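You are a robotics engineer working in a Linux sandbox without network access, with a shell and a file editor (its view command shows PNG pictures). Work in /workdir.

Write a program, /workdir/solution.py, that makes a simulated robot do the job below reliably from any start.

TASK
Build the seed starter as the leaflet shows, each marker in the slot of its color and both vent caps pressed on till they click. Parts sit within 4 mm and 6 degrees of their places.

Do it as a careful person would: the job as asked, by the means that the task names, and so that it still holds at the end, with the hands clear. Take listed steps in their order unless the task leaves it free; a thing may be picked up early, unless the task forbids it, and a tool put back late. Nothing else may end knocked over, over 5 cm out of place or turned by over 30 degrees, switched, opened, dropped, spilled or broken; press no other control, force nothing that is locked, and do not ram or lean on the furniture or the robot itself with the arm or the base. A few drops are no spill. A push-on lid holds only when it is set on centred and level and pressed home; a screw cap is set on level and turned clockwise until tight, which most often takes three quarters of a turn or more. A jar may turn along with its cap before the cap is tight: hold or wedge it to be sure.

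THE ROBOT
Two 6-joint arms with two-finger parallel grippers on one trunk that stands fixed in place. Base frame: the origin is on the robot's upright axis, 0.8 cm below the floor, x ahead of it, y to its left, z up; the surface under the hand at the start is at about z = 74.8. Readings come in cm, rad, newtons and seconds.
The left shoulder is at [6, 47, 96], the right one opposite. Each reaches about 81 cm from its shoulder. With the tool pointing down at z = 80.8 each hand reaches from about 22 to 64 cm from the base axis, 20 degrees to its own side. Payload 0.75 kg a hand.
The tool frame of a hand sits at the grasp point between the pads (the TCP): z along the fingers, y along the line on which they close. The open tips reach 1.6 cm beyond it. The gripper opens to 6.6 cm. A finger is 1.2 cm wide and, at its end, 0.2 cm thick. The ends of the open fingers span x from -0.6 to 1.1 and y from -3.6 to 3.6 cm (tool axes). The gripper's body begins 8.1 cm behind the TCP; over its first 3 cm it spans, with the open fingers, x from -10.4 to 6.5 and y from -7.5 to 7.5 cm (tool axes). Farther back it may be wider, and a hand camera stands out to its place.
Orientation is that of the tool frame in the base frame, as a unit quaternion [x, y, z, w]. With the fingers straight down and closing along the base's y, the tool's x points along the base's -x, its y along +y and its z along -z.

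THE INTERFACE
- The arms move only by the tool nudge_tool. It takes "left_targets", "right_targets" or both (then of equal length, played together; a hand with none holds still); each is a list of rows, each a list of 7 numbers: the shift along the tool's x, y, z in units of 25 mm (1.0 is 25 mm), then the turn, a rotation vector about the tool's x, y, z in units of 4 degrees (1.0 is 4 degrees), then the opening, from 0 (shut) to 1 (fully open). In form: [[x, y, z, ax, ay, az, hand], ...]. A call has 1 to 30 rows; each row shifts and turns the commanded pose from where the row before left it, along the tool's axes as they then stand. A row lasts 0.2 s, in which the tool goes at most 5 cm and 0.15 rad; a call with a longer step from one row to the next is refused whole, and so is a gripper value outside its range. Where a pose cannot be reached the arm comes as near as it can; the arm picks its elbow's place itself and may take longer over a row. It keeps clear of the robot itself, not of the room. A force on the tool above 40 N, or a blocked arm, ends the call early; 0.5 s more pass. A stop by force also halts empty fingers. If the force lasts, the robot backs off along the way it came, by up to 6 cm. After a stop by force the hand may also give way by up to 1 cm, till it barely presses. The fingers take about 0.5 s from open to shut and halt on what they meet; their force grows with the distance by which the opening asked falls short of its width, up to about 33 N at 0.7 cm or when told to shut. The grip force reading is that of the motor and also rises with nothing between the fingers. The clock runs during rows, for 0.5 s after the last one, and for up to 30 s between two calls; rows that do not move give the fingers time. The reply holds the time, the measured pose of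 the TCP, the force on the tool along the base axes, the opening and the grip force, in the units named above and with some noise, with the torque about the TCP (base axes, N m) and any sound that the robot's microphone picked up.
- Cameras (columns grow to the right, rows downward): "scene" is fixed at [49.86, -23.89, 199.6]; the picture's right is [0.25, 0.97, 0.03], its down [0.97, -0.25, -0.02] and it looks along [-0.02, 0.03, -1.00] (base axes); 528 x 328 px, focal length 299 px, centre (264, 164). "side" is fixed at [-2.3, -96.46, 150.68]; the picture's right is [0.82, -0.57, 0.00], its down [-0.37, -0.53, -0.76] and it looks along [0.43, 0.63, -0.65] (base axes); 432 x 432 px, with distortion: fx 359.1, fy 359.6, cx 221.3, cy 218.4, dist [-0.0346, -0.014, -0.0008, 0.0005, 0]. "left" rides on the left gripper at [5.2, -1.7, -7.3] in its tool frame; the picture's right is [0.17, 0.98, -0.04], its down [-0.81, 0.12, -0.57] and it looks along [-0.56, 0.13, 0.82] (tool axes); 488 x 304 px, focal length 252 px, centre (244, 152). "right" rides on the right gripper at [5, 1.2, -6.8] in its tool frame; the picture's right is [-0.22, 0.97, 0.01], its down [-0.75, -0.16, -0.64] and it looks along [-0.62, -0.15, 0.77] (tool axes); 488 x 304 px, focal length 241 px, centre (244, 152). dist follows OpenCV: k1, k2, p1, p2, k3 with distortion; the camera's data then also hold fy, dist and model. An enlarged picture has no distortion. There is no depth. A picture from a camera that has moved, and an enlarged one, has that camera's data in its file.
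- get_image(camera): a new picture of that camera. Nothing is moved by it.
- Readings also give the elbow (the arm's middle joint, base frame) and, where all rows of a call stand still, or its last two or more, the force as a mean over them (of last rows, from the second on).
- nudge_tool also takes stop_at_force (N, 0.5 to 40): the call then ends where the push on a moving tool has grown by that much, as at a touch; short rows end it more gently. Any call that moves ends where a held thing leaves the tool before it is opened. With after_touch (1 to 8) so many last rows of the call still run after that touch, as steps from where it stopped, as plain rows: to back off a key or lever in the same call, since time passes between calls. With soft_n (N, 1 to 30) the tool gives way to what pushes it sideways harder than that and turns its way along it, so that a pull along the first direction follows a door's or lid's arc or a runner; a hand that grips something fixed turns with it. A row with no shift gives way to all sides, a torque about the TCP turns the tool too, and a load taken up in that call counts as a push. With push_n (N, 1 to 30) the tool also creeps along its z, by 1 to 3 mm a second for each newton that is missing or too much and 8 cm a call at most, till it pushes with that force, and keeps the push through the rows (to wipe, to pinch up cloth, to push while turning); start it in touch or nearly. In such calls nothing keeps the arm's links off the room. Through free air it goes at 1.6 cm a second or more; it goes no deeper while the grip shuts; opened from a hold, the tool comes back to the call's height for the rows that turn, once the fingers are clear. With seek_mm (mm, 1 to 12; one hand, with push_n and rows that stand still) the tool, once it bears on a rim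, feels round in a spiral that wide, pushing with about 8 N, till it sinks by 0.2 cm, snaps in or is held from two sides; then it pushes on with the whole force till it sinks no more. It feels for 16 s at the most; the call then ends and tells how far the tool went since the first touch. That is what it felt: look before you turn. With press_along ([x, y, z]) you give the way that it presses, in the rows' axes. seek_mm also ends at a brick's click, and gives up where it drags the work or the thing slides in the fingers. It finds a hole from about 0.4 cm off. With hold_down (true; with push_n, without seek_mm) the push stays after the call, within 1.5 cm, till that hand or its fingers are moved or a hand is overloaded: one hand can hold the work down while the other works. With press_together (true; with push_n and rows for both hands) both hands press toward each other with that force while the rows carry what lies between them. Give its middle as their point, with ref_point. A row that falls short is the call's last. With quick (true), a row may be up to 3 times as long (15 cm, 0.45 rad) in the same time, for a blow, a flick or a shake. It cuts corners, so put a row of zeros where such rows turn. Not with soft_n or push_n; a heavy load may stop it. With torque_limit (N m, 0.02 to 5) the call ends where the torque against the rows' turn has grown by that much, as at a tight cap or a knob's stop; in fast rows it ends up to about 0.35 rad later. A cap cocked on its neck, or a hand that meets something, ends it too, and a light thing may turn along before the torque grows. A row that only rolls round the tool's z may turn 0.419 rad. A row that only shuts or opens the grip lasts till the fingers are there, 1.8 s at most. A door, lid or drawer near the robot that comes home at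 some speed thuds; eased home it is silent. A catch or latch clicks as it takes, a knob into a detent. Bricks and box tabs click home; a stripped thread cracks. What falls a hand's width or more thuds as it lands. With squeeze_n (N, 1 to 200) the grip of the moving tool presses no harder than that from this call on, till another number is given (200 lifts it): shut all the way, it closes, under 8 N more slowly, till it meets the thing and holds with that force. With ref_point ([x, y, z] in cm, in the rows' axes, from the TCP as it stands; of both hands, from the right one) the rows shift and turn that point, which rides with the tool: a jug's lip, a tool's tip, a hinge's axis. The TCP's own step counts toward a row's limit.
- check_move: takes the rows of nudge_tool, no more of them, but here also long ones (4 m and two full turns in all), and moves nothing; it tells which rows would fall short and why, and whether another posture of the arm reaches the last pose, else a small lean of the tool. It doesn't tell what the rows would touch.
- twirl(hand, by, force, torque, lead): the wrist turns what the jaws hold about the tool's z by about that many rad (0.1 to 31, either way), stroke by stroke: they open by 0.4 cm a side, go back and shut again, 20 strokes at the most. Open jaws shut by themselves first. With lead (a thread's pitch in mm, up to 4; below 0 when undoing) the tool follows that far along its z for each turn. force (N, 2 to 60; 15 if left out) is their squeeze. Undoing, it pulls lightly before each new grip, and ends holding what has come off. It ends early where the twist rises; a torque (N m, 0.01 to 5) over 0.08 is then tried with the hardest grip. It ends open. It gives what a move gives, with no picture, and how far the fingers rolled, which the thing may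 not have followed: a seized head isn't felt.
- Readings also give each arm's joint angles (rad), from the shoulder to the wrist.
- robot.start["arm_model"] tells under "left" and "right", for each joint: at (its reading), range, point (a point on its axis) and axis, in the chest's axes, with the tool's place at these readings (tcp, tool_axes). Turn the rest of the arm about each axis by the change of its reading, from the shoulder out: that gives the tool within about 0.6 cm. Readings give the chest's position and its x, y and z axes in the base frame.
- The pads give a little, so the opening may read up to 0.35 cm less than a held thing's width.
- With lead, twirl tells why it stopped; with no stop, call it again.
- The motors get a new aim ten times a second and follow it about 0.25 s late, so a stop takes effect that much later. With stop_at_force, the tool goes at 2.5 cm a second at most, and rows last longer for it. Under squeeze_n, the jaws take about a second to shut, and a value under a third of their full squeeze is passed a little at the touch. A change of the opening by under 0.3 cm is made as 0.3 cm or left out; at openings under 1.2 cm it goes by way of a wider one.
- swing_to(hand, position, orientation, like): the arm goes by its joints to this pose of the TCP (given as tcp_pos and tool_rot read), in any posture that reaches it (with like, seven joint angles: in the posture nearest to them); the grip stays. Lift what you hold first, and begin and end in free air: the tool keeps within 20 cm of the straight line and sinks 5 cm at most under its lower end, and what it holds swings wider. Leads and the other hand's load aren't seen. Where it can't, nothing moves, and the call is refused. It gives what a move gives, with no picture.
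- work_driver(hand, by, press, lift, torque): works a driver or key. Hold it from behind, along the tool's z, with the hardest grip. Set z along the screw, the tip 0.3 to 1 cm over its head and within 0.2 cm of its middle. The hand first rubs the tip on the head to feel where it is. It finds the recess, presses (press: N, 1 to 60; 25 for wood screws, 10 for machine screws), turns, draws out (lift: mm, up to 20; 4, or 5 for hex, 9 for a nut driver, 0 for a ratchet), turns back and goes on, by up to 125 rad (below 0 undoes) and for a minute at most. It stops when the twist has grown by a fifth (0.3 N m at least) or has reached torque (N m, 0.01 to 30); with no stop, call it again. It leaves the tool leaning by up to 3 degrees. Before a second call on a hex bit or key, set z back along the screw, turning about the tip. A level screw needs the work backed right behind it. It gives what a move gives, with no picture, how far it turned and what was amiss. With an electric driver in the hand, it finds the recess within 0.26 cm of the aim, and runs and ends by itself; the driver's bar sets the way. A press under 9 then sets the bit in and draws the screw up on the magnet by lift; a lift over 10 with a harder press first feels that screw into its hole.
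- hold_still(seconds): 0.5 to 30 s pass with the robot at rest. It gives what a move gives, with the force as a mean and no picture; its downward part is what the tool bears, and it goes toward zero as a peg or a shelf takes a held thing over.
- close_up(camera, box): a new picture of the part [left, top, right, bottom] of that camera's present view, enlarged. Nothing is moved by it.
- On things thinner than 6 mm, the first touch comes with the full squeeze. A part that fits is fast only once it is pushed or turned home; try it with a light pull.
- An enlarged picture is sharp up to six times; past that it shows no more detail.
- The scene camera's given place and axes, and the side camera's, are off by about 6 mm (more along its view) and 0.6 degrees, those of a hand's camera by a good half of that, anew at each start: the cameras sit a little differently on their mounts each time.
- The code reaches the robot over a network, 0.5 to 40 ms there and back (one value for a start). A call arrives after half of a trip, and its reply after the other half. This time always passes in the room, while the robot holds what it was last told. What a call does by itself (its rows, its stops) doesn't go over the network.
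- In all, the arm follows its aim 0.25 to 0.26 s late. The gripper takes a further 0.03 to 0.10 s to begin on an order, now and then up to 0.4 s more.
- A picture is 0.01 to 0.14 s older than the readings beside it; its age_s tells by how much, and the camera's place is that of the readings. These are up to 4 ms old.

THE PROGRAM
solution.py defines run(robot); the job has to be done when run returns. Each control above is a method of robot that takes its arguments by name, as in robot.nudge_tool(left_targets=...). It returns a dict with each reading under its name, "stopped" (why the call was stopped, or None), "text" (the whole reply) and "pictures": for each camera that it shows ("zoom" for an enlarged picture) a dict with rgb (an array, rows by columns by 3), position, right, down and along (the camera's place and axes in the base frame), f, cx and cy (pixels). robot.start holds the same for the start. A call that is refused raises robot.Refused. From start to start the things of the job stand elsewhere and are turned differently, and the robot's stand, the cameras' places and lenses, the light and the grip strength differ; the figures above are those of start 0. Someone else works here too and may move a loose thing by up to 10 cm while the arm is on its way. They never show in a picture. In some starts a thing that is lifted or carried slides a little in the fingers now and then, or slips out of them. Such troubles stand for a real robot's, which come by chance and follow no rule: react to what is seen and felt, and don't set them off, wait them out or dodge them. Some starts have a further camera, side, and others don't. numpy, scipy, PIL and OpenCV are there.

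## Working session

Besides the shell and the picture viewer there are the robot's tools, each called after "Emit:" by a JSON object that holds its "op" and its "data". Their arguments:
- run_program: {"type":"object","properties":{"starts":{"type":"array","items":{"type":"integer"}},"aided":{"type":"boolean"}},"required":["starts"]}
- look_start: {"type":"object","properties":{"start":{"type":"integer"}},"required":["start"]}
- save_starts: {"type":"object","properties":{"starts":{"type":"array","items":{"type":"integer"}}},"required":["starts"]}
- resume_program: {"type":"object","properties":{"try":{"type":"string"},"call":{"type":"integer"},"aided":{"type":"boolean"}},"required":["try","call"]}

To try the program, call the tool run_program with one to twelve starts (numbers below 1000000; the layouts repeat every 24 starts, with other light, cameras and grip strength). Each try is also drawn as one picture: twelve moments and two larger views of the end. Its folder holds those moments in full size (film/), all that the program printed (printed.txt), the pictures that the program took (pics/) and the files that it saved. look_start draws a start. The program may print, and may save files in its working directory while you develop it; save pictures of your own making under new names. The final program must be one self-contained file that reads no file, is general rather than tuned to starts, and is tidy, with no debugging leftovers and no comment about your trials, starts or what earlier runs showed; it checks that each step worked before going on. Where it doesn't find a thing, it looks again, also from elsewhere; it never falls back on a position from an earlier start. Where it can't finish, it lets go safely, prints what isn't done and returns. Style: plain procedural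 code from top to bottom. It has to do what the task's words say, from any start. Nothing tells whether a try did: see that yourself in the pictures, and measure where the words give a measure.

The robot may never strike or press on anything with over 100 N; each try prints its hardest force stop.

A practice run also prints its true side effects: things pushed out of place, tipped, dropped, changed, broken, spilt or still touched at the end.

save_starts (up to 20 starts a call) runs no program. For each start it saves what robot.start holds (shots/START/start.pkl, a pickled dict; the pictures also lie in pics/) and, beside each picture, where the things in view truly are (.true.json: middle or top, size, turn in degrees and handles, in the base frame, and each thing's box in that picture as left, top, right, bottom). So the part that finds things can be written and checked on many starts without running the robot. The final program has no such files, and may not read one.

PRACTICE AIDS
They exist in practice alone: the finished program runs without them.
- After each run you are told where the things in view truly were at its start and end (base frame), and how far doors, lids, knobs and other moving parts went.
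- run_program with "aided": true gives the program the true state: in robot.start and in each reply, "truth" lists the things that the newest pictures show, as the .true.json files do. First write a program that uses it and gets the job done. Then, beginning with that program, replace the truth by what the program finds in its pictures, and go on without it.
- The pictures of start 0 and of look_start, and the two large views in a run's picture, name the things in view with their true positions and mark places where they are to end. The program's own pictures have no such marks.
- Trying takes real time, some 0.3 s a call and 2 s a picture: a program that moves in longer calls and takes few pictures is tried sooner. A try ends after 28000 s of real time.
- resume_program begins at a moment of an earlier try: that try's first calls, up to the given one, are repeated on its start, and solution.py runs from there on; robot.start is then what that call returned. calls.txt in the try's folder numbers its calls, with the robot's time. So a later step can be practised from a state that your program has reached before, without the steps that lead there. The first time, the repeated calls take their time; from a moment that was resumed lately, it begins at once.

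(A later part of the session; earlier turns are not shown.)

Emit:
{"op": "run_program", "data": {"starts": [0,3,7], "aided": true}}

```text
start 0: the program ran to its end; ended at 143 s after 187 calls; force stops 1, the hardest at 48 N; side effects: none; picture: runs/005_start0/film.png
truly, at the start (base frame, cm): water reservoir middle [50.7, -18.1, 76.4], turned 83.0 degrees; deck leg middle [49.6, -38.1, 77.5], turned 176.0 degrees; deck leg middle [30.3, -63.7, 77.5], turned -38.0 degrees; deck leg middle [20.7, -38.3, 77.5], turned -16.0 degrees; deck leg middle [32.1, -26.0, 77.5], turned -179.0 degrees; pot deck middle [66.4, 16.3, 76.2], turned -112.0 degrees; sown pot middle [30.2, -6.6, 78.0], turned 16.0 degrees; tomato marker middle [27.5, -47.6, 78.5], turned -90.0 degrees; sown pot middle [51.8, 29.6, 78.0], turned 41.0 degrees; squash marker middle [27.4, -34.6, 78.5], turned -90.0 degrees; sown pot middle [38.5, 0.7, 78.0], turned 3.0 degrees; basil marker middle [27.2, -56.2, 78.5], turned -90.0 degrees; sown pot middle [29.8, -17.4, 78.0], turned -32.0 degrees; carrot marker middle [27.5, -39.0, 78.5], turned -90.0 degrees; sown pot middle [43.5, 18.4, 78.0], turned 70.0 degrees; radish marker middle [27.2, -51.9, 78.5], turned -90.0 degrees
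truly, at the end (base frame, cm): water reservoir middle [53.2, -10.6, 76.4], turned 83.0 degrees; deck leg middle [49.6, -38.1, 77.5], turned 176.0 degrees; deck leg middle [30.3, -63.7, 77.5], turned -38.0 degrees; deck leg middle [20.7, -38.3, 77.5], turned -16.0 degrees; deck leg middle [32.1, -26.0, 77.5], turned -179.0 degrees; pot deck middle [66.4, 16.3, 76.2], turned -112.0 degrees; sown pot middle [30.2, -6.6, 78.0], turned 16.0 degrees; tomato marker middle [27.5, -47.6, 78.5], turned -90.0 degrees; sown pot middle [51.8, 29.6, 78.0], turned 41.0 degrees; squash marker middle [27.4, -34.6, 78.5], turned -90.0 degrees; sown pot middle [38.5, 0.7, 78.0], turned 3.0 degrees; basil marker middle [27.2, -56.2, 78.5], turned -90.0 degrees; sown pot middle [29.8, -17.4, 78.0], turned -32.0 degrees; carrot marker middle [27.5, -39.0, 78.5], turned -90.0 degrees; sown pot middle [43.5, 18.4, 78.0], turned 70.0 degrees; radish marker middle [27.2, -51.9, 78.5], turned -90.0 degrees
, 0.5] w 6.6 dt 1.19
 left t 108.2 cmd [ 47.74 -16.69  89.8 ] err [-13.    21.17   1.9 ] [-1.46  1.39 18.87] F [6.7, -10.0, 0.6] w 6.6 dt 1.45
 left t 109.8 cmd [ 48.84 -15.4   89.8 ] err [-13.47  21.36   1.85] [-1.42  1.27 18.91] F [5.3, -8.6, -0.6] w 6.6 dt 1.01
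 left t 111.4 cmd [ 50.44 -14.83  89.8 ] err [-13.71  21.92   1.82] [-1.61  1.48 18.94] F [6.2, -9.2, -0.9] w 6.6 dt 0.98
 left t 113.0 cmd [ 52.11 -15.14  89.8 ] err [-13.86  22.65   2.63] [-2.24  1.18 19.11] F [-6.0, 7.0, -0.5] w 6.6 dt 1.04
 left t 114.5 cmd [ 53.4  -16.24  89.8 ] err [-13.63  22.95   2.64] [-2.24  0.99 18.91] F [-2.2, 2.5, 0.6] w 6.6 dt 1.02
 left t 116.3 cmd [ 53.97 -18.42  89.8 ] err [-12.8   23.49   2.75] [-2.13  1.26 18.96] F [-8.4, 9.5, -2.2] w 6.6 dt 1.07
 left t 118.9 cmd [ 52.11 -15.14  89.8 ] err [-13.34  22.6    1.75] [-1.79  1.32 18.63] F [8.5, -8.4, 0.1] w 6.6 dt 1.52
 left t 121.2 cmd [ 48.84 -15.4   89.8 ] err [-13.13  21.74   1.88] [-1.31  1.47 18.69] F [3.9, -5.0, -1.3] w 6.6 dt 1.48
 left t 122.3 cmd [ 51.18 -18.8   89.8 ] err [-12.74  22.66   2.82] [-3.09  0.22 18.48] F [-7.8, 10.2, -0.8] w 6.6 dt 0.72
 left t 123.1 cmd [ 53.23 -21.78  89.8 ] err [-14.74  25.57   2.88] [-14.15 -10.23  18.55] F [-9.0, 9.6, -1.6] w 6.6 dt 0.49
 left t 124.4 cmd [ 51.18 -18.8   89.8 ] err [-15.23  24.57   0.95] [-13.33  -9.65  18.71] F [7.4, -9.2, -1.1] w 6.6 dt 0.84
 left t 125.6 cmd [ 48.84 -15.4   89.8 ] err [-16.07  23.57  -0.03] [-13.18  -9.91  18.64] F [4.7, -6.7, -1.8] w 6.6 dt 0.74
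 left t 126.8 cmd [ 45.54 -10.58  89.8 ] err [-17.28  21.88  -1.4 ] [-13.36 -10.27  18.79] F [3.1, -5.1, -1.7] w 6.6 dt 0.73
 left t 127.9 cmd [ 48.84 -15.4   89.8 ] err [-16.48  23.75   0.5 ] [-13.71 -10.41  18.84] F [-4.0, 4.8, -0.2] w 6.6 dt 0.72
 left t 131.0 cmd [ 49.   -15.63  79.8 ] err [-14.46  21.74   1.09] [-13.55 -10.11  18.48] F [-3.7, 5.5, 2.2] w 6.6 dt 0.97
 left t 132.8 cmd [ 49.   -15.63  79.8 ] err [-14.37  21.7    1.09] [-13.39 -10.05  18.63] F [-4.5, 5.9, 1.2] w 3.31 dt 1.04
 left t 134.7 cmd [ 49.   -15.63  79.8 ] err [-14.37  21.7    1.09] [-13.39 -10.05  18.63] F [-2.9, 3.5, 0.5] w 1.3 dt 1.02
 left t 136.5 cmd [ 49.   -15.63  79.8 ] err [-14.37  21.7    1.09] [-13.39 -10.05  18.63] F [-3.4, 4.4, 1.1] w 0.0 dt 1.05
 left t 138.5 cmd [ 49.   -15.63  79.8 ] err [-14.37  21.7    1.09] [-13.39 -10.05  18.63] F [-3.0, 4.4, 0.7] w 6.6 dt 1.14
STOPPED stopped in row 11 (left hand): the arm was blocked (upper arm on something outside); the commanded pose is now the measured one

start 3: the program ran to its end; ended at 147 s after 187 calls; force stops 1, the hardest at 65 N; side effects: none; picture: runs/005_start3/film.png
truly, at the start (base frame, cm): water reservoir middle [44.9, -0.2, 75.5], turned -88.0 degrees; deck leg middle [64.9, 1.1, 76.6], turned 59.0 degrees; deck leg middle [36.6, -28.3, 76.6], turned -8.0 degrees; deck leg middle [38.9, -18.1, 76.6], turned 126.0 degrees; deck leg middle [56.4, -34.0, 76.6], turned -105.0 degrees; pot deck middle [47.8, 32.6, 75.3], turned -84.0 degrees; sown pot middle [29.7, 5.2, 77.1], turned 78.0 degrees; tomato marker middle [49.2, -33.6, 77.6], turned -99.0 degrees; sown pot middle [32.7, 19.1, 77.1], turned -87.0 degrees; squash marker middle [51.1, -21.0, 77.6], turned -99.0 degrees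; sown pot middle [25.8, 38.6, 77.1], turned 17.0 degrees; basil marker middle [47.6, -41.9, 77.6], turned -99.0 degrees; sown pot middle [60.2, 15.5, 77.1], turned 73.0 degrees; carrot marker middle [50.4, -25.2, 77.6], turned -99.0 degrees; sown pot middle [26.5, 27.7, 77.1], turned -105.0 degrees; radish marker middle [48.2, -37.7, 77.6], turned -99.0 degrees
truly, at the end (base frame, cm): water reservoir middle [44.8, -1.9, 75.5], turned -87.0 degrees; deck leg middle [64.9, 1.1, 76.6], turned 59.0 degrees; deck leg middle [36.6, -28.3, 76.6], turned -8.0 degrees; deck leg middle [38.9, -18.1, 76.6], turned 126.0 degrees; deck leg middle [56.4, -34.0, 76.6], turned -105.0 degrees; pot deck middle [47.8, 32.6, 75.3], turned -84.0 degrees; sown pot middle [29.7, 5.2, 77.1], turned 78.0 degrees; tomato marker middle [49.2, -33.6, 77.6], turned -99.0 degrees; sown pot middle [32.7, 19.1, 77.1], turned -87.0 degrees; squash marker middle [51.1, -21.0, 77.6], turned -99.0 degrees; sown pot middle [25.8, 38.6, 77.1], turned 17.0 degrees; basil marker middle [47.6, -41.9, 77.6], turned -99.0 degrees; sown pot middle [60.2, 15.5, 77.1], turned 73.0 degrees; carrot marker middle [50.4, -25.2, 77.6], turned -99.0 degrees; sown pot middle [26.5, 27.7, 77.1], turned -105.0 degrees; radish marker middle [48.2, -37.7, 77.6], turned -99.0 degrees
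left t 107.7 cmd [42.37 -2.29 89.  ] err [-1.76  6.92 -0.31] [0.97 0.35 6.41] F [10.1, -12.1, 0.2] w 6.6 dt 1.09
 left t 110.0 cmd [41.83  0.95 89.  ] err [-2.5   6.55 -0.14] [1.12 0.38 5.91] F [7.5, -8.7, -1.2] w 6.6 dt 1.46
 left t 111.6 cmd [42.81  2.33 89.  ] err [-2.63  6.67 -0.22] [1.02 0.28 5.95] F [5.7, -8.1, -2.0] w 6.6 dt 0.95
 left t 113.2 cmd [44.36  3.04 89.  ] err [-2.95  7.    0.15] [1.02 0.49 5.71] F [-5.0, 4.9, -2.3] w 6.6 dt 0.98
 left t 114.8 cmd [46.05  2.87 89.  ] err [-2.94  7.2   0.66] [ 0.38 -0.15  5.8 ] F [-7.3, 6.5, -1.1] w 6.6 dt 1.08
 left t 116.3 cmd [47.43  1.89 89.  ] err [-2.85  7.32  0.73] [0.11 0.04 5.9 ] F [-10.0, 8.4, -1.8] w 6.6 dt 1.01
 left t 118.1 cmd [48.18 -0.23 89.  ] err [-2.17  7.69  0.71] [ 0.34 -0.12  6.47] F [-8.1, 8.6, -1.3] w 6.6 dt 1.14
 left t 120.7 cmd [46.05  2.87 89.  ] err [-2.63  7.1  -0.28] [0.91 0.49 5.3 ] F [6.4, -7.3, -1.3] w 6.6 dt 1.62
 left t 123.0 cmd [42.81  2.33 89.  ] err [-2.32  6.89 -0.14] [0.76 0.27 5.58] F [8.3, -7.9, 0.3] w 6.6 dt 1.44
 left t 124.0 cmd [45.44 -0.86 89.  ] err [-2.75  7.51  0.5 ] [-1.22 -1.81  5.61] F [-7.3, 8.0, -0.6] w 6.6 dt 0.65
 left t 124.8 cmd [47.74 -3.64 89.  ] err [-5.04 10.22  0.58] [-12.37 -11.76   5.54] F [-5.6, 6.6, 1.2] w 6.6 dt 0.48
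 left t 126.1 cmd [45.44 -0.86 89.  ] err [-5.08 10.06 -1.24] [-12.03 -11.32   5.77] F [7.8, -8.1, -1.3] w 6.6 dt 0.86
 left t 127.3 cmd [42.81  2.33 89.  ] err [-5.1   9.73 -2.27] [-12.25 -11.4    5.79] F [5.5, -5.7, -1.6] w 6.6 dt 0.73
 left t 128.5 cmd [39.1   6.84 89.  ] err [-5.34  9.05 -3.56] [-12.49 -11.49   5.98] F [4.7, -4.5, -3.1] w 6.6 dt 0.74
 left t 129.7 cmd [42.81  2.33 89.  ] err [-5.55  9.6  -1.69] [-12.71 -11.83   5.48] F [-5.3, 4.7, -0.1] w 6.6 dt 0.76
 left t 132.8 cmd [42.99  2.12 79.  ] err [-3.5   7.6  -0.24] [-12.71 -11.83   5.48] F [-11.9, 11.1, 16.5] w 6.6 dt 1.21
 left t 134.6 cmd [42.99  2.12 79.  ] err [-2.47  8.19 -0.28] [-12.54 -12.28   6.36] F [-8.1, 10.3, 11.8] w 3.32 dt 1.41
 left t 136.4 cmd [42.99  2.12 79.  ] err [-2.25  8.19 -0.26] [-12.84 -12.65   6.46] F [-1.1, 7.4, 10.1] w 1.38 dt 1.51
 left t 138.3 cmd [42.99  2.12 79.  ] err [-2.2   8.14 -0.18] [-13.   -12.72   6.42] F [-3.4, 8.3, 9.8] w 0.0 dt 1.51
 left t 140.3 cmd [42.99  2.12 79.  ] err [-3.25  7.48 -0.83] [-12.86 -11.88   5.48] F [-2.0, 2.1, 1.4] w 6.6 dt 1.30
STOPPED stopped in row 20 (left hand): the force on the tool passed its limit at 65 N (the readings are from after the stop); the commanded pose is now the measured one

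start 7: the program ran to its end; ended at 144 s after 187 calls; force stops 1, the hardest at 62 N; side effects: none; picture: runs/005_start7/film.png
truly, at the start (base frame, cm): water reservoir middle [52.9, 4.2, 74.8], turned -89.0 degrees; deck leg middle [39.4, -19.2, 76.0], turned 117.0 degrees; deck leg middle [36.0, 5.1, 76.0], turned -166.0 degrees; deck leg middle [55.8, -36.5, 76.0], turned 68.0 degrees; deck leg middle [55.9, -22.7, 76.0], turned -45.0 degrees; pot deck middle [63.4, 39.0, 74.6], turned 94.0 degrees; sown pot middle [38.4, 12.5, 76.5], turned 94.0 degrees; tomato marker middle [44.3, -27.3, 77.0], turned -98.0 degrees; sown pot middle [42.0, 44.2, 76.5], turned -40.0 degrees; squash marker middle [46.0, -14.7, 77.0], turned -98.0 degrees; sown pot middle [32.4, 46.8, 76.5], turned 127.0 degrees; basil marker middle [42.9, -35.6, 77.0], turned -98.0 degrees; sown pot middle [45.1, 22.0, 76.5], turned -147.0 degrees; carrot marker middle [45.4, -18.9, 77.0], turned -98.0 degrees; sown pot middle [68.9, 11.8, 76.5], turned 131.0 degrees; radish marker middle [43.4, -31.4, 77.0], turned -98.0 degrees
truly, at the end (base frame, cm): water reservoir middle [52.5, 5.0, 74.8], turned -90.0 degrees; deck leg middle [39.4, -19.2, 76.0], turned 117.0 degrees; deck leg middle [36.0, 5.1, 76.0], turned -166.0 degrees; deck leg middle [55.8, -36.5, 76.0], turned 68.0 degrees; deck leg middle [55.9, -22.7, 76.0], turned -45.0 degrees; pot deck middle [63.4, 39.0, 74.6], turned 94.0 degrees; sown pot middle [37.7, 12.3, 76.5], turned 94.0 degrees; tomato marker middle [44.5, -27.2, 77.0], turned -98.0 degrees; sown pot middle [42.0, 44.2, 76.5], turned -40.0 degrees; squash marker middle [46.4, -14.6, 77.0], turned -98.0 degrees; sown pot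 middle [32.4, 46.8, 76.5], turned 127.0 degrees; basil marker middle [43.1, -35.6, 77.0], turned -98.0 degrees; sown pot middle [44.8, 22.6, 76.5], turned -146.0 degrees; carrot marker middle [45.7, -18.8, 77.0], turned -98.0 degrees; sown pot middle [68.9, 11.8, 76.5], turned 131.0 degrees; radish marker middle [43.7, -31.4, 77.0], turned -98.0 degrees
5
 left t 104.3 cmd [50.69  1.78 88.3 ] err [-3.83  8.84  0.06] [0.79 0.48 7.05] F [10.0, -9.5, -0.8] w 6.59 dt 1.19
 left t 106.6 cmd [49.7  4.9 88.3] err [-4.38  8.25  0.19] [0.62 0.39 6.42] F [7.3, -5.6, -0.2] w 6.59 dt 1.53
 left t 108.3 cmd [50.48  6.41 88.3 ] err [-4.61  8.41  0.11] [0.57 0.52 6.49] F [6.6, -5.6, -2.0] w 6.59 dt 1.01
 left t 109.8 cmd [51.91  7.33 88.3 ] err [-4.87  8.76  0.59] [0.66 0.51 6.46] F [-6.1, 3.9, -1.6] w 6.59 dt 0.96
 left t 111.3 cmd [53.6  7.4 88.3] err [-4.91  8.82  1.04] [0.   0.   6.38] F [-8.1, 5.1, 0.0] w 6.59 dt 1.01
 left t 112.9 cmd [55.11  6.62 88.3 ] err [-4.8   8.98  1.06] [0.1  0.05 6.64] F [-9.4, 6.5, -1.6] w 6.59 dt 0.94
 left t 114.6 cmd [56.15  4.63 88.3 ] err [-4.27  9.57  1.04] [ 0.24 -0.1   7.2 ] F [-12.0, 7.6, -2.2] w 6.59 dt 1.09
 left t 117.1 cmd [53.6  7.4 88.3] err [-4.71  8.91  0.13] [0.7  0.41 6.06] F [9.2, -7.3, -0.3] w 6.59 dt 1.54
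 left t 119.5 cmd [50.48  6.41 88.3 ] err [-4.34  8.8   0.18] [0.68 0.48 6.49] F [9.3, -5.9, -1.6] w 6.59 dt 1.41
 left t 120.4 cmd [53.53  3.63 88.3 ] err [-4.99  9.35  0.89] [-1.18 -1.66  6.37] F [-10.1, 9.0, -0.2] w 6.59 dt 0.70
 left t 121.2 cmd [56.2   1.19 88.3 ] err [-7.4 11.6  1.4] [-11.46 -14.1    6.36] F [1.0, -1.4, 1.8] w 6.59 dt 0.51
 left t 122.4 cmd [53.53  3.63 88.3 ] err [-7.91 11.95 -1.43] [ -9.6  -11.96   6.44] F [2.7, -0.8, -2.7] w 6.59 dt 0.81
 left t 123.6 cmd [50.48  6.41 88.3 ] err [-7.55 11.08 -1.87] [-10.42 -12.86   6.57] F [5.9, -4.7, -2.4] w 6.59 dt 0.72
 left t 124.7 cmd [46.16 10.35 88.3 ] err [-7.63 10.38 -3.19] [-10.67 -13.55   6.74] F [6.7, -4.0, -2.6] w 6.59 dt 0.72
 left t 125.8 cmd [50.48  6.41 88.3 ] err [-8.17 11.11 -1.29] [-10.86 -13.68   6.16] F [-5.4, 3.9, -0.6] w 6.59 dt 0.72
 left t 128.9 cmd [50.68  6.22 78.3 ] err [-5.56  9.24 -0.49] [-10.87 -13.69   6.13] F [-4.2, 4.3, 2.8] w 6.59 dt 1.63
 left t 130.7 cmd [50.68  6.22 78.3 ] err [-5.53  8.98 -0.33] [-11.12 -13.72   6.12] F [-4.7, 2.2, 4.0] w 3.31 dt 1.50
 left t 132.4 cmd [50.68  6.22 78.3 ] err [-5.43  9.06 -0.47] [-11.23 -13.67   6.49] F [-1.3, 0.4, 1.6] w 1.31 dt 1.05
 left t 134.2 cmd [50.68  6.22 78.3 ] err [-5.43  9.14 -0.54] [-11.01 -13.75   6.27] F [-4.0, 2.7, 2.0] w 0.0 dt 0.97
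 left t 136.2 cmd [50.68  6.22 78.3 ] err [-5.2   8.86 -0.32] [-11.65 -14.12   6.23] F [0.7, -0.3, 3.6] w 6.57 dt 1.74
STOPPED stopped in row 22 (left hand): the force on the tool passed its limit at 62 N (the readings are from after the stop); the commanded pose is now the measured one
```

```bash
cd /workdir; ls runs; d=$(ls -d runs/*_start0 | tail -1); ls -la $d; ls $d/pics | grep png | tr '\n' ' '; df -h . | tail -1
```

```text
003_start0
004_start0
005_start0
005_start3
005_start7
total 49768
drwxr-xr-x 4 agent agent     4096 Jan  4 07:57 .
drwxr-xr-x 7 agent agent     4096 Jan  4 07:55 ..
-rw-r--r-- 1 agent agent     3933 Jan  1  1970 calls.txt
drwxr-xr-x 2 agent agent     4096 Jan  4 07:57 film
-rw-r--r-- 1 agent agent  1640219 Jan  1  1970 film.png
-rw-r--r-- 1 agent agent 49269981 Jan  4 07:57 log.pkl
drwxr-xr-x 2 agent agent    12288 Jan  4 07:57 pics
-rw-r--r-- 1 agent agent     9485 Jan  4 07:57 printed.txt
-rw-r--r-- 1 agent agent     4650 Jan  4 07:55 solution.py
000_left.png 000_right.png 000_scene.png 000_side.png 004_scene.png 005_zoom.png 006_zoom.png 007_zoom.png 008_zoom.png 012_right.png 014_right.png 016_right.png 018_right.png 020_right.png 023_right.png 025_right.png 027_right.png 029_right.png 031_right.png 034_right.png 036_right.png 038_right.png 040_right.png 043_right.png 045_right.png 047_right.png 049_right.png 052_right.png 054_right.png 056_right.png 059_right.png 061_right.png 063_right.png 065_right.png 068_right.png 070_right.png 072_right.png 074_right.png 077_right.png 079_right.png 081_right.png 083_right.png 087_right.png 088_zoom.png 089_zoom.png 091_right.png 092_zoom.png 093_zoom.png 096_right.png 097_zoom.png 098_zoom.png 100_right.png 101_zoom.png 102_zoom.png 104_right.png 105_zoom.png 106_zoom.png 113_left.png 115_left.png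 117_left.png 120_left.png 122_left.png 124_left.png 126_left.png 128_left.png 131_left.png 133_left.png 135_left.png 137_left.png 139_left.png 142_left.png 144_left.png 146_left.png 148_left.png 151_left.png 153_left.png 155_left.png 158_left.png 160_left.png 162_left.png 164_left.png 167_left.png 169_left.png 171_left.png 173_left.png 176_left.png 178_left.png 180_left.png 182_left.png 184_left.png 188_left.png 189_zoom.png 190_zoom.png 192_left.png 193_zoom.png 194_zoom.png 196_left.png 197_zoom.png 198_zoom.png 200_left.png 201_zoom.png 202_zoom.png 205_left.png 206_zoom.png 207_zoom.png /dev/vda        252G  1.7G   80G   3% /
```

```bash
cd /workdir; python3 - <<'EOF'
import pickle,numpy as np
base=set(pickle.load(open('/workdir/shots/0/start.pkl','rb')).keys())|{'pics','truth'}
for s in (0,3,7):
    L=pickle.load(open(f'/workdir/runs/005_start{s}/log.pkl','rb'))
    last=None
    for i,e in enumerate(L['log']):
        r=e['r']
        if r.get('truth'):
            for t in r['truth']:
                if t['name']=='water reservoir' and t['centre']!=last: last=t['centre'];print(s,i,'res',last)
        if e['name']!='nudge_tool':continue
        ex={k:v for k,v in r.items() if k not in base and 'mean' not in k and 'joints allow' not in k}
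        if ex or r['stopped']:
            h='left' if 'left_targets' in e['kw'] else 'right'
            print(s,i,len(e['kw'][h+'_targets']),r['clock'],e['cmd'][h][0].round(1),r[h+'_tcp_pos'],r[h+'_joint angles'],ex,r['stopped'])
EOF
```

```text
0 0 res [50.7, -18.1, 76.4]
0 0 20 4.5 [ 25.  62. 108.] [25.86, 53.37, 106.62] [-0.37, -0.478, 0.0, 2.011, 0.061, 1.641, -0.436] {'stops so far': '1, the hardest at 48 N', 'stopped in row 20 (left hand)': 'the force on the tool passed its limit at 48 N (the readings are from after the stop); the commanded pose is now the measured one'} stopped in row 20 (left hand): the force on the tool passed its limit at 48 N (the readings are from after the stop); the commanded pose is now the measured one
0 1 13 7.6 [ 25. -62. 108.] [24.69, -61.56, 107.41] [-0.677, -0.396, 0.0, 1.92, 0.019, 1.627, -0.675] {'stops so far': '1, the hardest at 48 N'} None
0 7 18 11.9 [ 50.7 -18.1 102.8] [50.86, -18.13, 103.12] [0.572, 0.749, 0.0, 0.511, 0.0, 1.883, 0.003] {'stops so far': '1, the hardest at 48 N'} None
0 8 5 13.4 [ 46.4 -20.9  94.8] [46.58, -20.91, 94.1] [0.571, 0.478, 0.0, 1.288, 0.0, 1.389, 0.003] {'stops so far': '1, the hardest at 48 N'} None
0 10 3 14.6 [ 47.9 -19.9  89.8] [47.98, -20.0, 89.86] [0.571, 0.564, 0.0, 1.288, 0.0, 1.288, 0.003] {'stops so far': '1, the hardest at 48 N'} None
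0 12 res [51.4, -15.8, 76.4]
0 12 3 15.8 [ 49.5 -18.9  84.8] [49.6, -18.99, 84.84] [0.571, 0.695, 0.0, 1.232, 0.0, 1.22, 0.003] {'stops so far': '1, the hardest at 48 N'} None
0 13 res [51.7, -14.6, 76.4]
0 14 res [53.0, -10.5, 76.4]
0 14 3 16.9 [ 50.7 -18.1  81.8] [50.8, -18.22, 81.92] [0.571, 0.785, 0.0, 1.164, 0.0, 1.196, 0.003] {'stops so far': '1, the hardest at 48 N'} None
0 16 3 18.1 [ 49.5 -18.9  84.8] [49.82, -18.84, 83.89] [0.571, 0.724, 0.0, 1.211, 0.0, 1.222, 0.003] {'stops so far': '1, the hardest at 48 N'} None
0 18 3 19.3 [ 47.9 -19.9  89.8] [48.35, -19.77, 88.98] [0.571, 0.599, 0.0, 1.26, 0.0, 1.295, 0.003] {'stops so far': '1, the hardest at 48 N'} None
0 20 3 20.4 [ 51.3 -17.7  89.8] [51.38, -17.84, 89.98] [0.571, 0.724, 0.0, 1.0, 0.0, 1.419, 0.003] {'stops so far': '1, the hardest at 48 N'} None
0 22 3 21.6 [ 47.9 -19.9  89.8] [48.29, -19.81, 88.99] [0.571, 0.597, 0.0, 1.26, 0.0, 1.299, 0.003] {'stops so far': '1, the hardest at 48 N'} None
0 24 3 22.8 [ 44.6 -22.1  89.8] [44.94, -21.98, 89.04] [0.571, 0.461, 0.0, 1.492, 0.0, 1.201, 0.003] {'stops so far': '1, the hardest at 48 N'} None
0 26 3 23.9 [ 47.9 -19.9  89.8] [48.06, -19.96, 89.91] [0.571, 0.567, 0.0, 1.281, 0.0, 1.293, 0.003] {'stops so far': '1, the hardest at 48 N'} None
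0 28 3 25.1 [ 45.8 -16.5  89.8] [45.72, -16.54, 89.89] [0.654, 0.571, 0.0, 1.276, -0.002, 1.295, 0.077] {'stops so far': '1, the hardest at 48 N'} None
0 30 3 26.3 [ 47.9 -19.9  89.8] [48.08, -19.64, 89.91] [0.576, 0.571, 0.0, 1.274, 0.0, 1.292, 0.007] {'stops so far': '1, the hardest at 48 N'} None
0 32 3 27.4 [ 50.1 -23.2  89.8] [50.03, -23.0, 89.85] [0.499, 0.572, 0.0, 1.274, 0.0, 1.295, -0.07] {'stops so far': '1, the hardest at 48 N'} None
0 34 3 28.6 [ 47.9 -19.9  89.8] [48.03, -19.63, 89.83] [0.578, 0.572, 0.0, 1.274, 0.0, 1.293, -0.002] {'stops so far': '1, the hardest at 48 N'} None
0 36 5 30.1 [ 49.2 -21.   89.8] [49.08, -20.8, 89.91] [0.548, 0.583, 0.0, 1.255, -0.002, 1.304, -0.55] {'stops so far': '1, the hardest at 48 N'} None
0 38 5 31.7 [ 50.9 -21.4  89.8] [50.75, -21.03, 89.86] [0.525, 0.632, 0.0, 1.171, 0.0, 1.339, -1.094] {'stops so far': '1, the hardest at 48 N'} None
0 40 5 33.3 [ 52.5 -20.9  89.8] [52.35, -20.53, 89.91] [0.518, 0.696, 0.0, 1.052, 0.002, 1.391, -1.628] {'stops so far': '1, the hardest at 48 N'} None
0 42 6 35.0 [ 53.8 -19.1  89.8] [54.08, -19.28, 89.94] [0.524, 0.799, 0.0, 0.862, 0.0, 1.482, -2.311] {'stops so far': '1, the hardest at 48 N'} None
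0 44 6 36.8 [ 52.5 -20.9  89.8] [52.53, -20.46, 88.8] [0.518, 0.73, 0.0, 1.03, 0.002, 1.4, -1.644] {'stops so far': '1, the hardest at 48 N'} None
0 46 9 39.2 [ 49.2 -21.   89.8] [49.52, -21.04, 89.02] [0.539, 0.613, 0.0, 1.234, -0.003, 1.311, -0.56] {'stops so far': '1, the hardest at 48 N'} None
0 48 5 40.8 [ 47.9 -19.9  89.8] [48.25, -19.92, 88.98] [0.571, 0.595, 0.0, 1.265, -0.002, 1.297, -0.005] {'stops so far': '1, the hardest at 48 N'} None
0 50 5 42.3 [ 47.4 -18.3  89.8] [47.55, -18.49, 89.44] [0.604, 0.593, 0.0, 1.253, -0.003, 1.306, 0.553] {'stops so far': '1, the hardest at 48 N'} None
0 52 5 43.9 [ 47.8 -16.6  89.8] [48.02, -16.8, 89.93] [0.625, 0.634, 0.0, 1.164, -0.002, 1.347, 1.096] {'stops so far': '1, the hardest at 48 N'} None
0 54 5 45.5 [ 48.9 -15.3  89.8] [49.09, -15.5, 89.83] [0.632, 0.695, 0.0, 1.056, -0.002, 1.386, 1.621] {'stops so far': '1, the hardest at 48 N'} None
0 56 6 47.2 [ 51.1 -14.8  89.8] [51.04, -14.58, 89.77] [0.625, 0.799, 0.0, 0.869, -0.003, 1.475, 2.307] {'stops so far': '1, the hardest at 48 N'} None
0 58 10 49.8 [ 47.8 -16.6  89.8] [48.1, -16.64, 88.85] [0.625, 0.66, 0.0, 1.154, 0.0, 1.344, 1.105] {'stops so far': '1, the hardest at 48 N'} None
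0 60 9 52.2 [ 47.9 -19.9  89.8] [47.97, -19.57, 88.89] [0.578, 0.593, 0.0, 1.272, 0.002, 1.292, 0.007] {'stops so far': '1, the hardest at 48 N'} None
0 62 3 53.2 [ 51.4 -17.6  89.8] [51.29, -17.39, 90.24] [0.579, 1.011, 0.0, 0.464, 0.0, 1.885, 0.0] {'right hand out of reach, approached as far as the arm can': 'row 2 (row 2: the arm is stretched; short by 0.4 cm and 0.017 rad)', 'stops so far': '1, the hardest at 48 N'} None
0 64 3 54.0 [ 54.4 -15.7  89.8] [51.34, -17.37, 90.12] [0.579, 1.115, 0.0, 0.267, 0.0, 2.007, 0.0] {'right hand out of reach, approached as far as the arm can': 'row 1 (row 1: the arm is stretched; short by 1.6 cm and 0.122 rad)', 'stops so far': '1, the hardest at 48 N'} None
0 66 3 55.4 [ 51.4 -17.6  89.8] [47.97, -19.67, 87.55] [0.578, 0.614, 0.0, 1.279, 0.0, 1.272, 0.0] {'stops so far': '1, the hardest at 48 N'} None
0 68 3 56.6 [ 47.9 -19.9  89.8] [45.12, -21.57, 87.11] [0.576, 0.354, 0.0, 1.765, -0.002, 0.764, -0.002] {'stops so far': '1, the hardest at 48 N'} None
0 70 3 57.9 [ 43.  -23.1  89.8] [40.48, -24.65, 85.78] [0.574, 0.15, 0.0, 2.231, 0.002, 0.237, -0.005] {'stops so far': '1, the hardest at 48 N'} None
0 72 3 59.0 [ 47.9 -19.9  89.8] [44.93, -21.63, 87.8] [0.576, 0.33, 0.0, 1.782, 0.003, 0.757, -0.002] {'stops so far': '1, the hardest at 48 N'} None
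0 74 res [53.2, -10.3, 76.4]
0 74 5 60.6 [ 48.2 -19.7  79.8] [47.84, -19.86, 79.52] [0.576, 0.572, 0.0, 1.698, 0.002, 0.583, -0.002] {'stops so far': '1, the hardest at 48 N'} None
0 75 5 62.1 [ 48.2 -19.7  79.8] [47.86, -19.85, 79.5] [0.576, 0.572, 0.0, 1.698, 0.002, 0.583, -0.002] {'stops so far': '1, the hardest at 48 N'} None
0 79 5 64.0 [ 48.2 -19.7  79.8] [47.75, -20.0, 78.5] [0.574, 0.595, 0.0, 1.696, -0.005, 0.574, 0.003] {'stops so far': '1, the hardest at 48 N'} None
0 83 5 65.8 [ 48.2 -19.7  79.8] [47.74, -19.94, 78.5] [0.574, 0.595, 0.0, 1.696, 0.003, 0.574, 0.002] {'stops so far': '1, the hardest at 48 N'} None
0 87 5 67.6 [ 48.2 -19.7  79.8] [47.76, -20.01, 78.51] [0.574, 0.595, 0.0, 1.696, -0.003, 0.574, 0.002] {'stops so far': '1, the hardest at 48 N'} None
0 91 res [53.2, -10.5, 76.4]
0 91 5 70.1 [ 48.2 -19.7  79.8] [47.54, -19.53, 78.59] [0.585, 0.593, 0.0, 1.696, -0.005, 0.574, 0.002] {'stops so far': '1, the hardest at 48 N'} None
0 95 res [53.2, -10.6, 76.4]
0 95 8 72.3 [ 50.7 -18.1 102.8] [44.65, -21.8, 100.21] [0.576, 0.19, 0.0, 1.541, 0.003, 1.157, -0.005] {'stops so far': '1, the hardest at 48 N'} None
0 96 18 76.4 [ 25. -62. 108.] [19.46, -64.9, 93.37] [-1.18, -0.311, 0.0, 2.363, 0.309, 1.182, -1.311] {'stops so far': '1, the hardest at 48 N'} None
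0 97 29 80.8 [ 50.7 -18.1 102.8] [38.38, 4.77, 105.76] [0.904, 0.794, 0.0, 0.33, 0.037, 1.99, 0.284] {'left hand out of reach, approached as far as the arm can': 'row 18 (row 18: the arm is stretched; short by 2.0 cm and 0.017 rad)', 'stops so far': '1, the hardest at 48 N'} None
0 98 5 82.4 [ 47.8 -13.8  94.8] [34.33, 7.6, 96.92] [0.934, 0.45, 0.0, 1.239, 0.033, 1.436, 0.286] {'stops so far': '1, the hardest at 48 N'} None
0 100 3 83.5 [ 48.8 -15.4  89.8] [35.41, 6.06, 92.93] [0.935, 0.531, 0.0, 1.241, 0.033, 1.335, 0.286] {'stops so far': '1, the hardest at 48 N'} None
0 102 3 84.7 [ 49.9 -16.9  84.8] [36.67, 4.94, 87.74] [0.929, 0.648, 0.0, 1.215, 0.033, 1.255, 0.276] {'stops so far': '1, the hardest at 48 N'} None
0 104 3 85.9 [ 50.7 -18.1  81.8] [37.8, 3.9, 84.74] [0.923, 0.738, 0.0, 1.152, 0.033, 1.227, 0.269] {'stops so far': '1, the hardest at 48 N'} None
0 106 3 87.0 [ 49.9 -16.9  84.8] [37.17, 4.78, 86.64] [0.923, 0.682, 0.0, 1.192, 0.033, 1.251, 0.269] {'stops so far': '1, the hardest at 48 N'} None
0 108 3 88.2 [ 48.8 -15.4  89.8] [35.97, 6.1, 91.7] [0.925, 0.564, 0.0, 1.227, 0.033, 1.333, 0.274] {'stops so far': '1, the hardest at 48 N'} None
0 110 3 89.4 [ 51.1 -18.7  89.8] [38.49, 3.6, 92.55] [0.916, 0.696, 0.0, 0.963, 0.033, 1.457, 0.271] {'stops so far': '1, the hardest at 48 N'} None
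0 112 3 90.5 [ 48.8 -15.4  89.8] [35.86, 6.16, 91.65] [0.927, 0.562, 0.0, 1.229, 0.033, 1.337, 0.276] {'stops so far': '1, the hardest at 48 N'} None
0 114 3 91.7 [ 46.6 -12.1  89.8] [32.56, 8.59, 91.86] [0.953, 0.422, 0.0, 1.456, 0.033, 1.244, 0.297] {'stops so far': '1, the hardest at 48 N'} None
0 116 3 92.9 [ 48.8 -15.4  89.8] [35.18, 6.15, 92.51] [0.937, 0.532, 0.0, 1.253, 0.033, 1.33, 0.29] {'stops so far': '1, the hardest at 48 N'} None
0 118 3 94.0 [ 52.1 -13.1  89.8] [37.98, 9.29, 91.58] [0.853, 0.524, 0.0, 1.3, 0.035, 1.306, 0.206] {'stops so far': '1, the hardest at 48 N'} None
0 120 3 95.2 [ 48.8 -15.4  89.8] [35.48, 6.34, 92.5] [0.93, 0.532, 0.0, 1.253, 0.033, 1.33, 0.274] {'stops so far': '1, the hardest at 48 N'} None
0 122 3 96.4 [ 45.5 -17.7  89.8] [33.07, 3.13, 92.66] [1.007, 0.581, 0.0, 1.164, 0.03, 1.368, 0.354] {'stops so far': '1, the hardest at 48 N'} None
0 124 3 97.5 [ 48.8 -15.4  89.8] [35.6, 6.08, 91.8] [0.932, 0.559, 0.0, 1.232, 0.031, 1.337, 0.288] {'stops so far': '1, the hardest at 48 N'} None
0 126 5 99.1 [ 47.7 -16.7  89.8] [35.0, 4.84, 92.61] [0.956, 0.565, 0.0, 1.19, 0.033, 1.356, 0.827] {'stops so far': '1, the hardest at 48 N'} None
0 128 5 100.7 [ 47.4 -18.4  89.8] [35.27, 3.23, 92.65] [0.97, 0.628, 0.0, 1.08, 0.031, 1.408, 1.37] {'stops so far': '1, the hardest at 48 N'} None
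0 130 5 102.3 [ 48.  -20.   89.8] [36.23, 1.72, 92.67] [0.97, 0.705, 0.0, 0.942, 0.033, 1.466, 1.888] {'stops so far': '1, the hardest at 48 N'} None
0 132 6 104.1 [ 49.8 -21.3  89.8] [38.06, 0.76, 92.8] [0.953, 0.81, 0.0, 0.749, 0.031, 1.56, 2.566] {'stops so far': '1, the hardest at 48 N'} None
0 134 6 105.9 [ 48.  -20.   89.8] [36.51, 1.58, 91.65] [0.967, 0.737, 0.0, 0.922, 0.035, 1.47, 1.902] {'stops so far': '1, the hardest at 48 N'} None
0 136 9 108.2 [ 47.7 -16.7  89.8] [34.74, 4.48, 91.7] [0.963, 0.592, 0.0, 1.178, 0.033, 1.36, 0.84] {'stops so far': '1, the hardest at 48 N'} None
0 138 5 109.8 [ 48.8 -15.4  89.8] [35.37, 5.96, 91.65] [0.937, 0.56, 0.0, 1.234, 0.031, 1.337, 0.291] {'stops so far': '1, the hardest at 48 N'} None
0 140 5 111.4 [ 50.4 -14.8  89.8] [36.73, 7.09, 91.62] [0.901, 0.557, 0.0, 1.241, 0.037, 1.332, -0.272] {'stops so far': '1, the hardest at 48 N'} None
0 142 5 113.0 [ 52.1 -15.1  89.8] [38.25, 7.51, 92.43] [0.873, 0.565, 0.0, 1.197, 0.038, 1.356, -0.82] {'stops so far': '1, the hardest at 48 N'} None
0 144 5 114.5 [ 53.4 -16.2  89.8] [39.77, 6.71, 92.44] [0.86, 0.627, 0.0, 1.093, 0.035, 1.398, -1.356] {'stops so far': '1, the hardest at 48 N'} None
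0 146 6 116.3 [ 54.  -18.4  89.8] [41.17, 5.07, 92.55] [0.86, 0.726, 0.0, 0.911, 0.037, 1.485, -2.053] {'stops so far': '1, the hardest at 48 N'} None
0 148 10 118.9 [ 52.1 -15.1  89.8] [38.77, 7.46, 91.55] [0.864, 0.592, 0.0, 1.183, 0.037, 1.353, -0.834] {'stops so far': '1, the hardest at 48 N'} None
0 150 9 121.2 [ 48.8 -15.4  89.8] [35.71, 6.34, 91.68] [0.927, 0.559, 0.0, 1.236, 0.035, 1.34, 0.276] {'stops so far': '1, the hardest at 48 N'} None
0 152 3 122.3 [ 51.2 -18.8  89.8] [38.44, 3.86, 92.62] [0.892, 1.005, 0.0, 0.398, 0.098, 1.948, 0.265] {'left hand out of reach, approached as far as the arm can': 'row 2 (row 2: the arm is stretched; short by 0.4 cm and 0.017 rad)', 'stops so far': '1, the hardest at 48 N'} None
0 154 3 123.1 [ 53.2 -21.8  89.8] [38.49, 3.79, 92.68] [0.892, 1.014, 0.0, 0.377, 0.099, 1.957, 0.265] {'left hand out of reach, approached as far as the arm can': 'row 1 (row 1: the arm is stretched; short by 1.7 cm and 0.122 rad)', 'stops so far': '1, the hardest at 48 N'} None
0 156 3 124.4 [ 51.2 -18.8  89.8] [35.95, 5.77, 90.75] [0.93, 0.572, 0.0, 1.244, 0.033, 1.297, 0.274] {'stops so far': '1, the hardest at 48 N'} None
0 158 3 125.6 [ 48.8 -15.4  89.8] [32.77, 8.17, 89.77] [0.995, 0.316, 0.0, 1.73, -0.091, 0.82, 0.405] {'stops so far': '1, the hardest at 48 N'} None
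0 160 3 126.8 [ 45.5 -10.6  89.8] [28.26, 11.3, 88.4] [1.115, 0.124, 0.0, 2.161, -0.576, 0.403, 0.963] {'stops so far': '1, the hardest at 48 N'} None
0 162 3 127.9 [ 48.8 -15.4  89.8] [32.36, 8.35, 90.3] [1.004, 0.291, 0.0, 1.749, -0.099, 0.812, 0.424] {'stops so far': '1, the hardest at 48 N'} None
0 164 5 129.5 [ 49.  -15.6  79.8] [34.54, 6.11, 80.89] [0.986, 0.545, 0.0, 1.691, -0.108, 0.621, 0.421] {'stops so far': '1, the hardest at 48 N'} None
0 165 5 131.0 [ 49.  -15.6  79.8] [34.54, 6.11, 80.89] [0.986, 0.545, 0.0, 1.691, -0.108, 0.621, 0.421] {'stops so far': '1, the hardest at 48 N'} None
0 169 5 132.8 [ 49.  -15.6  79.8] [34.63, 6.07, 80.89] [0.986, 0.548, 0.0, 1.688, -0.108, 0.623, 0.421] {'stops so far': '1, the hardest at 48 N'} None
0 173 5 134.7 [ 49.  -15.6  79.8] [34.63, 6.07, 80.89] [0.986, 0.548, 0.0, 1.688, -0.108, 0.623, 0.421] {'stops so far': '1, the hardest at 48 N'} None
0 177 5 136.5 [ 49.  -15.6  79.8] [34.63, 6.07, 80.89] [0.986, 0.548, 0.0, 1.688, -0.108, 0.623, 0.421] {'stops so far': '1, the hardest at 48 N'} None
0 181 5 138.5 [ 49.  -15.6  79.8] [34.63, 6.07, 80.89] [0.986, 0.548, 0.0, 1.688, -0.108, 0.623, 0.421] {'stops so far': '1, the hardest at 48 N'} None
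0 185 8 140.8 [ 50.7 -18.1 102.8] [32.47, 9.39, 102.51] [0.986, 0.164, 0.0, 1.504, -0.068, 1.203, 0.372] {'stops so far': '1, the hardest at 48 N'} None
0 186 29 143.5 [ 25.  62. 108.] [17.7, 30.28, 96.89] [1.075, -0.674, 0.0, 2.485, -0.133, 1.068, 0.817] {'the left upper arm leant on something, up to 48 N': '', 'hardest press of base, trunk or arm so far': '46 N', 'stops so far': '2, the hardest at 48 N', 'stopped in row 11 (left hand)': 'the arm was blocked (upper arm on something outside); the commanded pose is now the measured one'} stopped in row 11 (left hand): the arm was blocked (upper arm on something outside); the commanded pose is now the measured one
3 0 res [44.9, -0.2, 75.5]
3 7 22 12.8 [ 44.9  -0.2 102. ] [42.76, -7.2, 102.84] [0.824, 0.869, 0.0, 0.29, 0.003, 1.988, 0.056] {'right hand out of reach, approached as far as the arm can': 'row 20 (row 20: the arm is stretched; short by 1.3 cm and 0.017 rad)'} None
3 62 3 54.3 [45.4  0.5 89. ] [42.7, -6.88, 89.49] [0.826, 1.089, 0.0, 0.339, 0.012, 1.95, 0.051] {'right hand out of reach, approached as far as the arm can': 'row 2 (row 2: the arm is stretched; short by 0.6 cm and 0.035 rad)'} None
3 64 3 55.1 [47.8  3.2 89. ] [42.88, -6.69, 89.72] [0.826, 1.089, 0.0, 0.328, 0.012, 1.944, 0.051] {'right hand out of reach, approached as far as the arm can': 'row 1 (row 1: the arm is stretched; short by 1.8 cm and 0.14 rad)'} None
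3 97 22 82.5 [ 44.9  -0.2 102. ] [42.66, 7.06, 102.77] [0.829, 0.869, 0.0, 0.295, -0.005, 1.981, 0.056] {'left hand out of reach, approached as far as the arm can': 'row 20 (row 20: the arm is stretched; short by 1.5 cm and 0.017 rad)'} None
3 152 3 124.0 [45.4 -0.9 89. ] [42.69, 6.65, 89.5] [0.833, 1.084, 0.0, 0.347, 0.003, 1.936, 0.049] {'left hand out of reach, approached as far as the arm can': 'row 2 (row 2: the arm is stretched; short by 0.7 cm and 0.035 rad)'} None
3 154 3 124.8 [47.7 -3.6 89. ] [42.7, 6.58, 89.58] [0.833, 1.096, 0.0, 0.319, 0.003, 1.951, 0.049] {'left hand out of reach, approached as far as the arm can': 'row 1 (row 1: the arm is stretched; short by 1.8 cm and 0.14 rad)'} None
3 164 res [45.1, -0.5, 75.5]
3 169 res [45.0, -1.1, 75.5]
3 173 res [44.8, -1.7, 75.5]
3 177 res [44.8, -1.9, 75.5]
3 186 22 147.3 [ 25.  62. 108.] [16.57, 59.18, 90.21] [-1.241, -0.389, 0.0, 2.569, 0.333, 1.182, -1.482] {'stops so far': '1, the hardest at 65 N', 'stopped in row 20 (left hand)': 'the force on the tool passed its limit at 65 N (the readings are from after the stop); the commanded pose is now the measured one'} stopped in row 20 (left hand): the force on the tool passed its limit at 65 N (the readings are from after the stop); the commanded pose is now the measured one
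7 0 res [52.9, 4.2, 74.8]
7 7 25 12.6 [ 52.9   4.2 101.3] [46.73, -11.21, 102.52] [0.719, 0.887, 0.0, 0.265, 0.007, 2.0, 0.089] {'right hand out of reach, approached as far as the arm can': 'row 20 (row 20: the arm is stretched; short by 1.8 cm and 0.017 rad)'} None
7 62 3 53.2 [53.5  4.8 88.3] [46.69, -10.36, 90.04] [0.726, 1.082, 0.0, 0.328, 0.021, 1.941, 0.084] {'right hand out of reach, approached as far as the arm can': 'row 2 (row 2: the arm is stretched; short by 0.7 cm and 0.035 rad)'} None
7 64 3 54.1 [55.9  7.5 88.3] [46.62, -10.4, 89.8] [0.726, 1.108, 0.0, 0.286, 0.023, 1.967, 0.084] {'right hand out of reach, approached as far as the arm can': 'row 1 (row 1: the arm is stretched; short by 1.8 cm and 0.14 rad)'} None
7 96 25 75.3 [ 25. -62. 108.] [16.11, -52.08, 92.09] [-1.049, -0.827, 0.0, 2.724, 0.33, 1.306, -1.274] {'right hand out of reach, approached as far as the arm can': "row 16 (row 16: the arm would meet the robot's body; short by 1.3 cm and 0.017 rad)"} None
7 97 22 79.7 [ 52.9   4.2 101.3] [48.6, 13.37, 102.5] [0.668, 0.887, 0.0, 0.267, 0.0, 1.997, 0.052] {'left hand out of reach, approached as far as the arm can': 'row 19 (row 19: the arm is stretched; short by 1.2 cm and 0.017 rad)'} None
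7 152 3 120.4 [53.5  3.6 88.3] [48.54, 12.98, 89.19] [0.672, 1.068, 0.0, 0.389, 0.009, 1.911, 0.045] {'left hand out of reach, approached as far as the arm can': 'row 2 (row 2: the arm is stretched; short by 0.7 cm and 0.035 rad)'} None
7 154 3 121.2 [56.2  1.2 88.3] [48.8, 12.79, 89.7] [0.672, 1.07, 0.0, 0.365, 0.009, 1.915, 0.045] {'left hand out of reach, approached as far as the arm can': 'row 1 (row 1: the arm is stretched; short by 1.8 cm and 0.14 rad)'} None
7 169 res [53.2, 4.1, 74.8]
7 181 res [52.5, 5.0, 74.8]
7 186 22 143.6 [ 25.  62. 108.] [12.91, 63.91, 89.82] [-1.491, -0.274, 0.0, 2.485, 0.305, 1.169, -1.648] {'stops so far': '1, the hardest at 62 N', 'stopped in row 22 (left hand)': 'the force on the tool passed its limit at 62 N (the readings are from after the stop); the commanded pose is now the measured one'} stopped in row 22 (left hand): the force on the tool passed its limit at 62 N (the readings are from after the stop); the commanded pose is now the measured one
```

View /workdir/runs/005_start0/film.png

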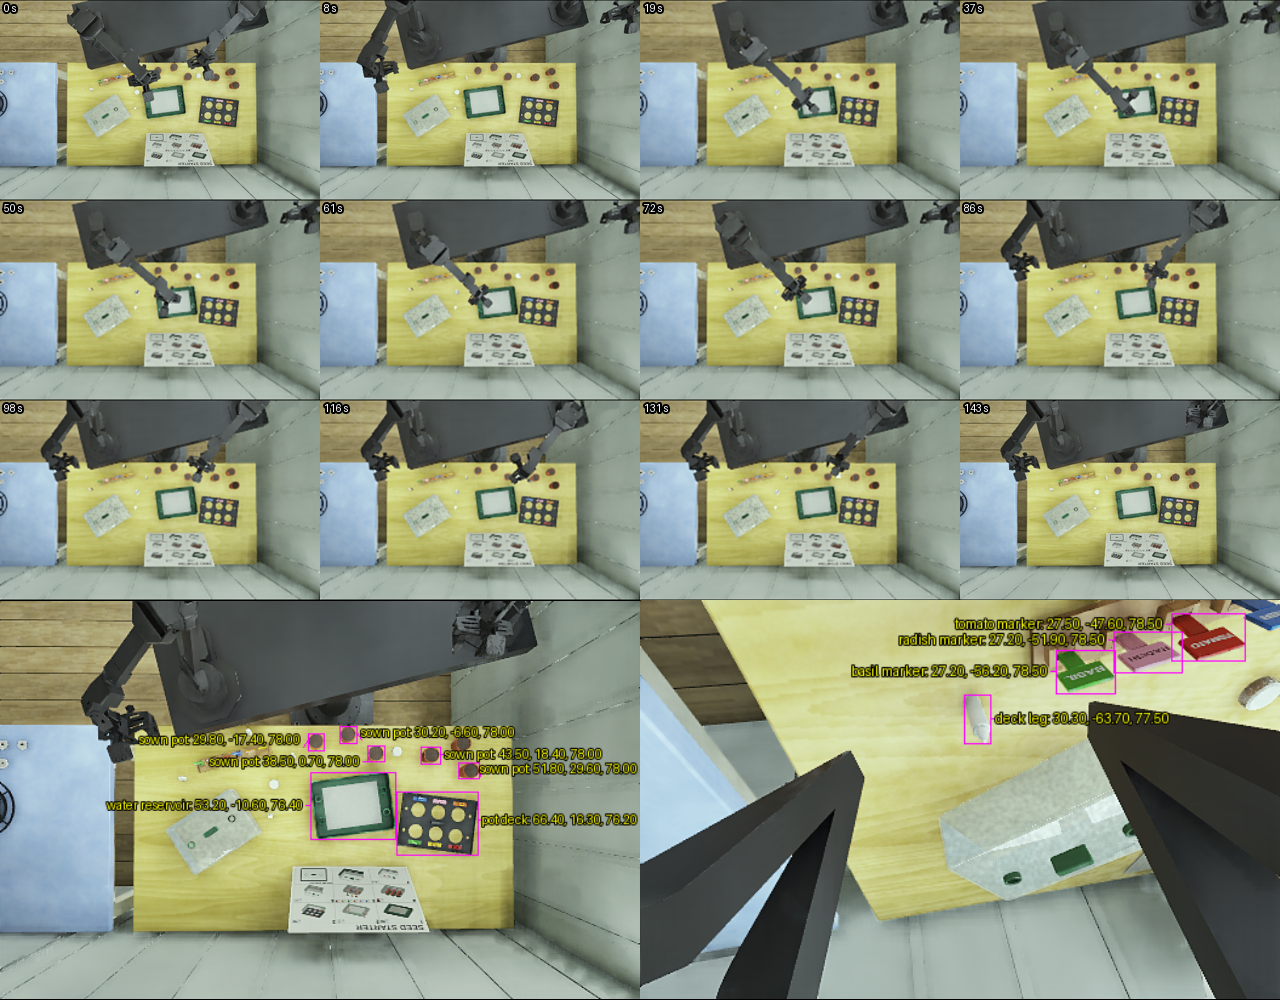

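Emit:
{"op": "save_starts", "data": {"starts": [24,48,25,49,1010,500003]}}

```text
shots/24: start.pkl, pics/000_scene.true.json, pics/000_right.true.json, pics/000_left.true.json, pics/000_side.true.json
shots/48: start.pkl, pics/000_scene.true.json, pics/000_right.true.json, pics/000_left.true.json, pics/000_side.true.json
shots/25: start.pkl, pics/000_scene.true.json, pics/000_right.true.json, pics/000_left.true.json, pics/000_side.true.json
shots/49: start.pkl, pics/000_scene.true.json, pics/000_right.true.json, pics/000_left.true.json, pics/000_side.true.json
shots/1010: start.pkl, pics/000_scene.true.json, pics/000_right.true.json, pics/000_left.true.json, pics/000_side.true.json
shots/500003: start.pkl, pics/000_scene.true.json, pics/000_right.true.json, pics/000_left.true.json, pics/000_side.true.json
```

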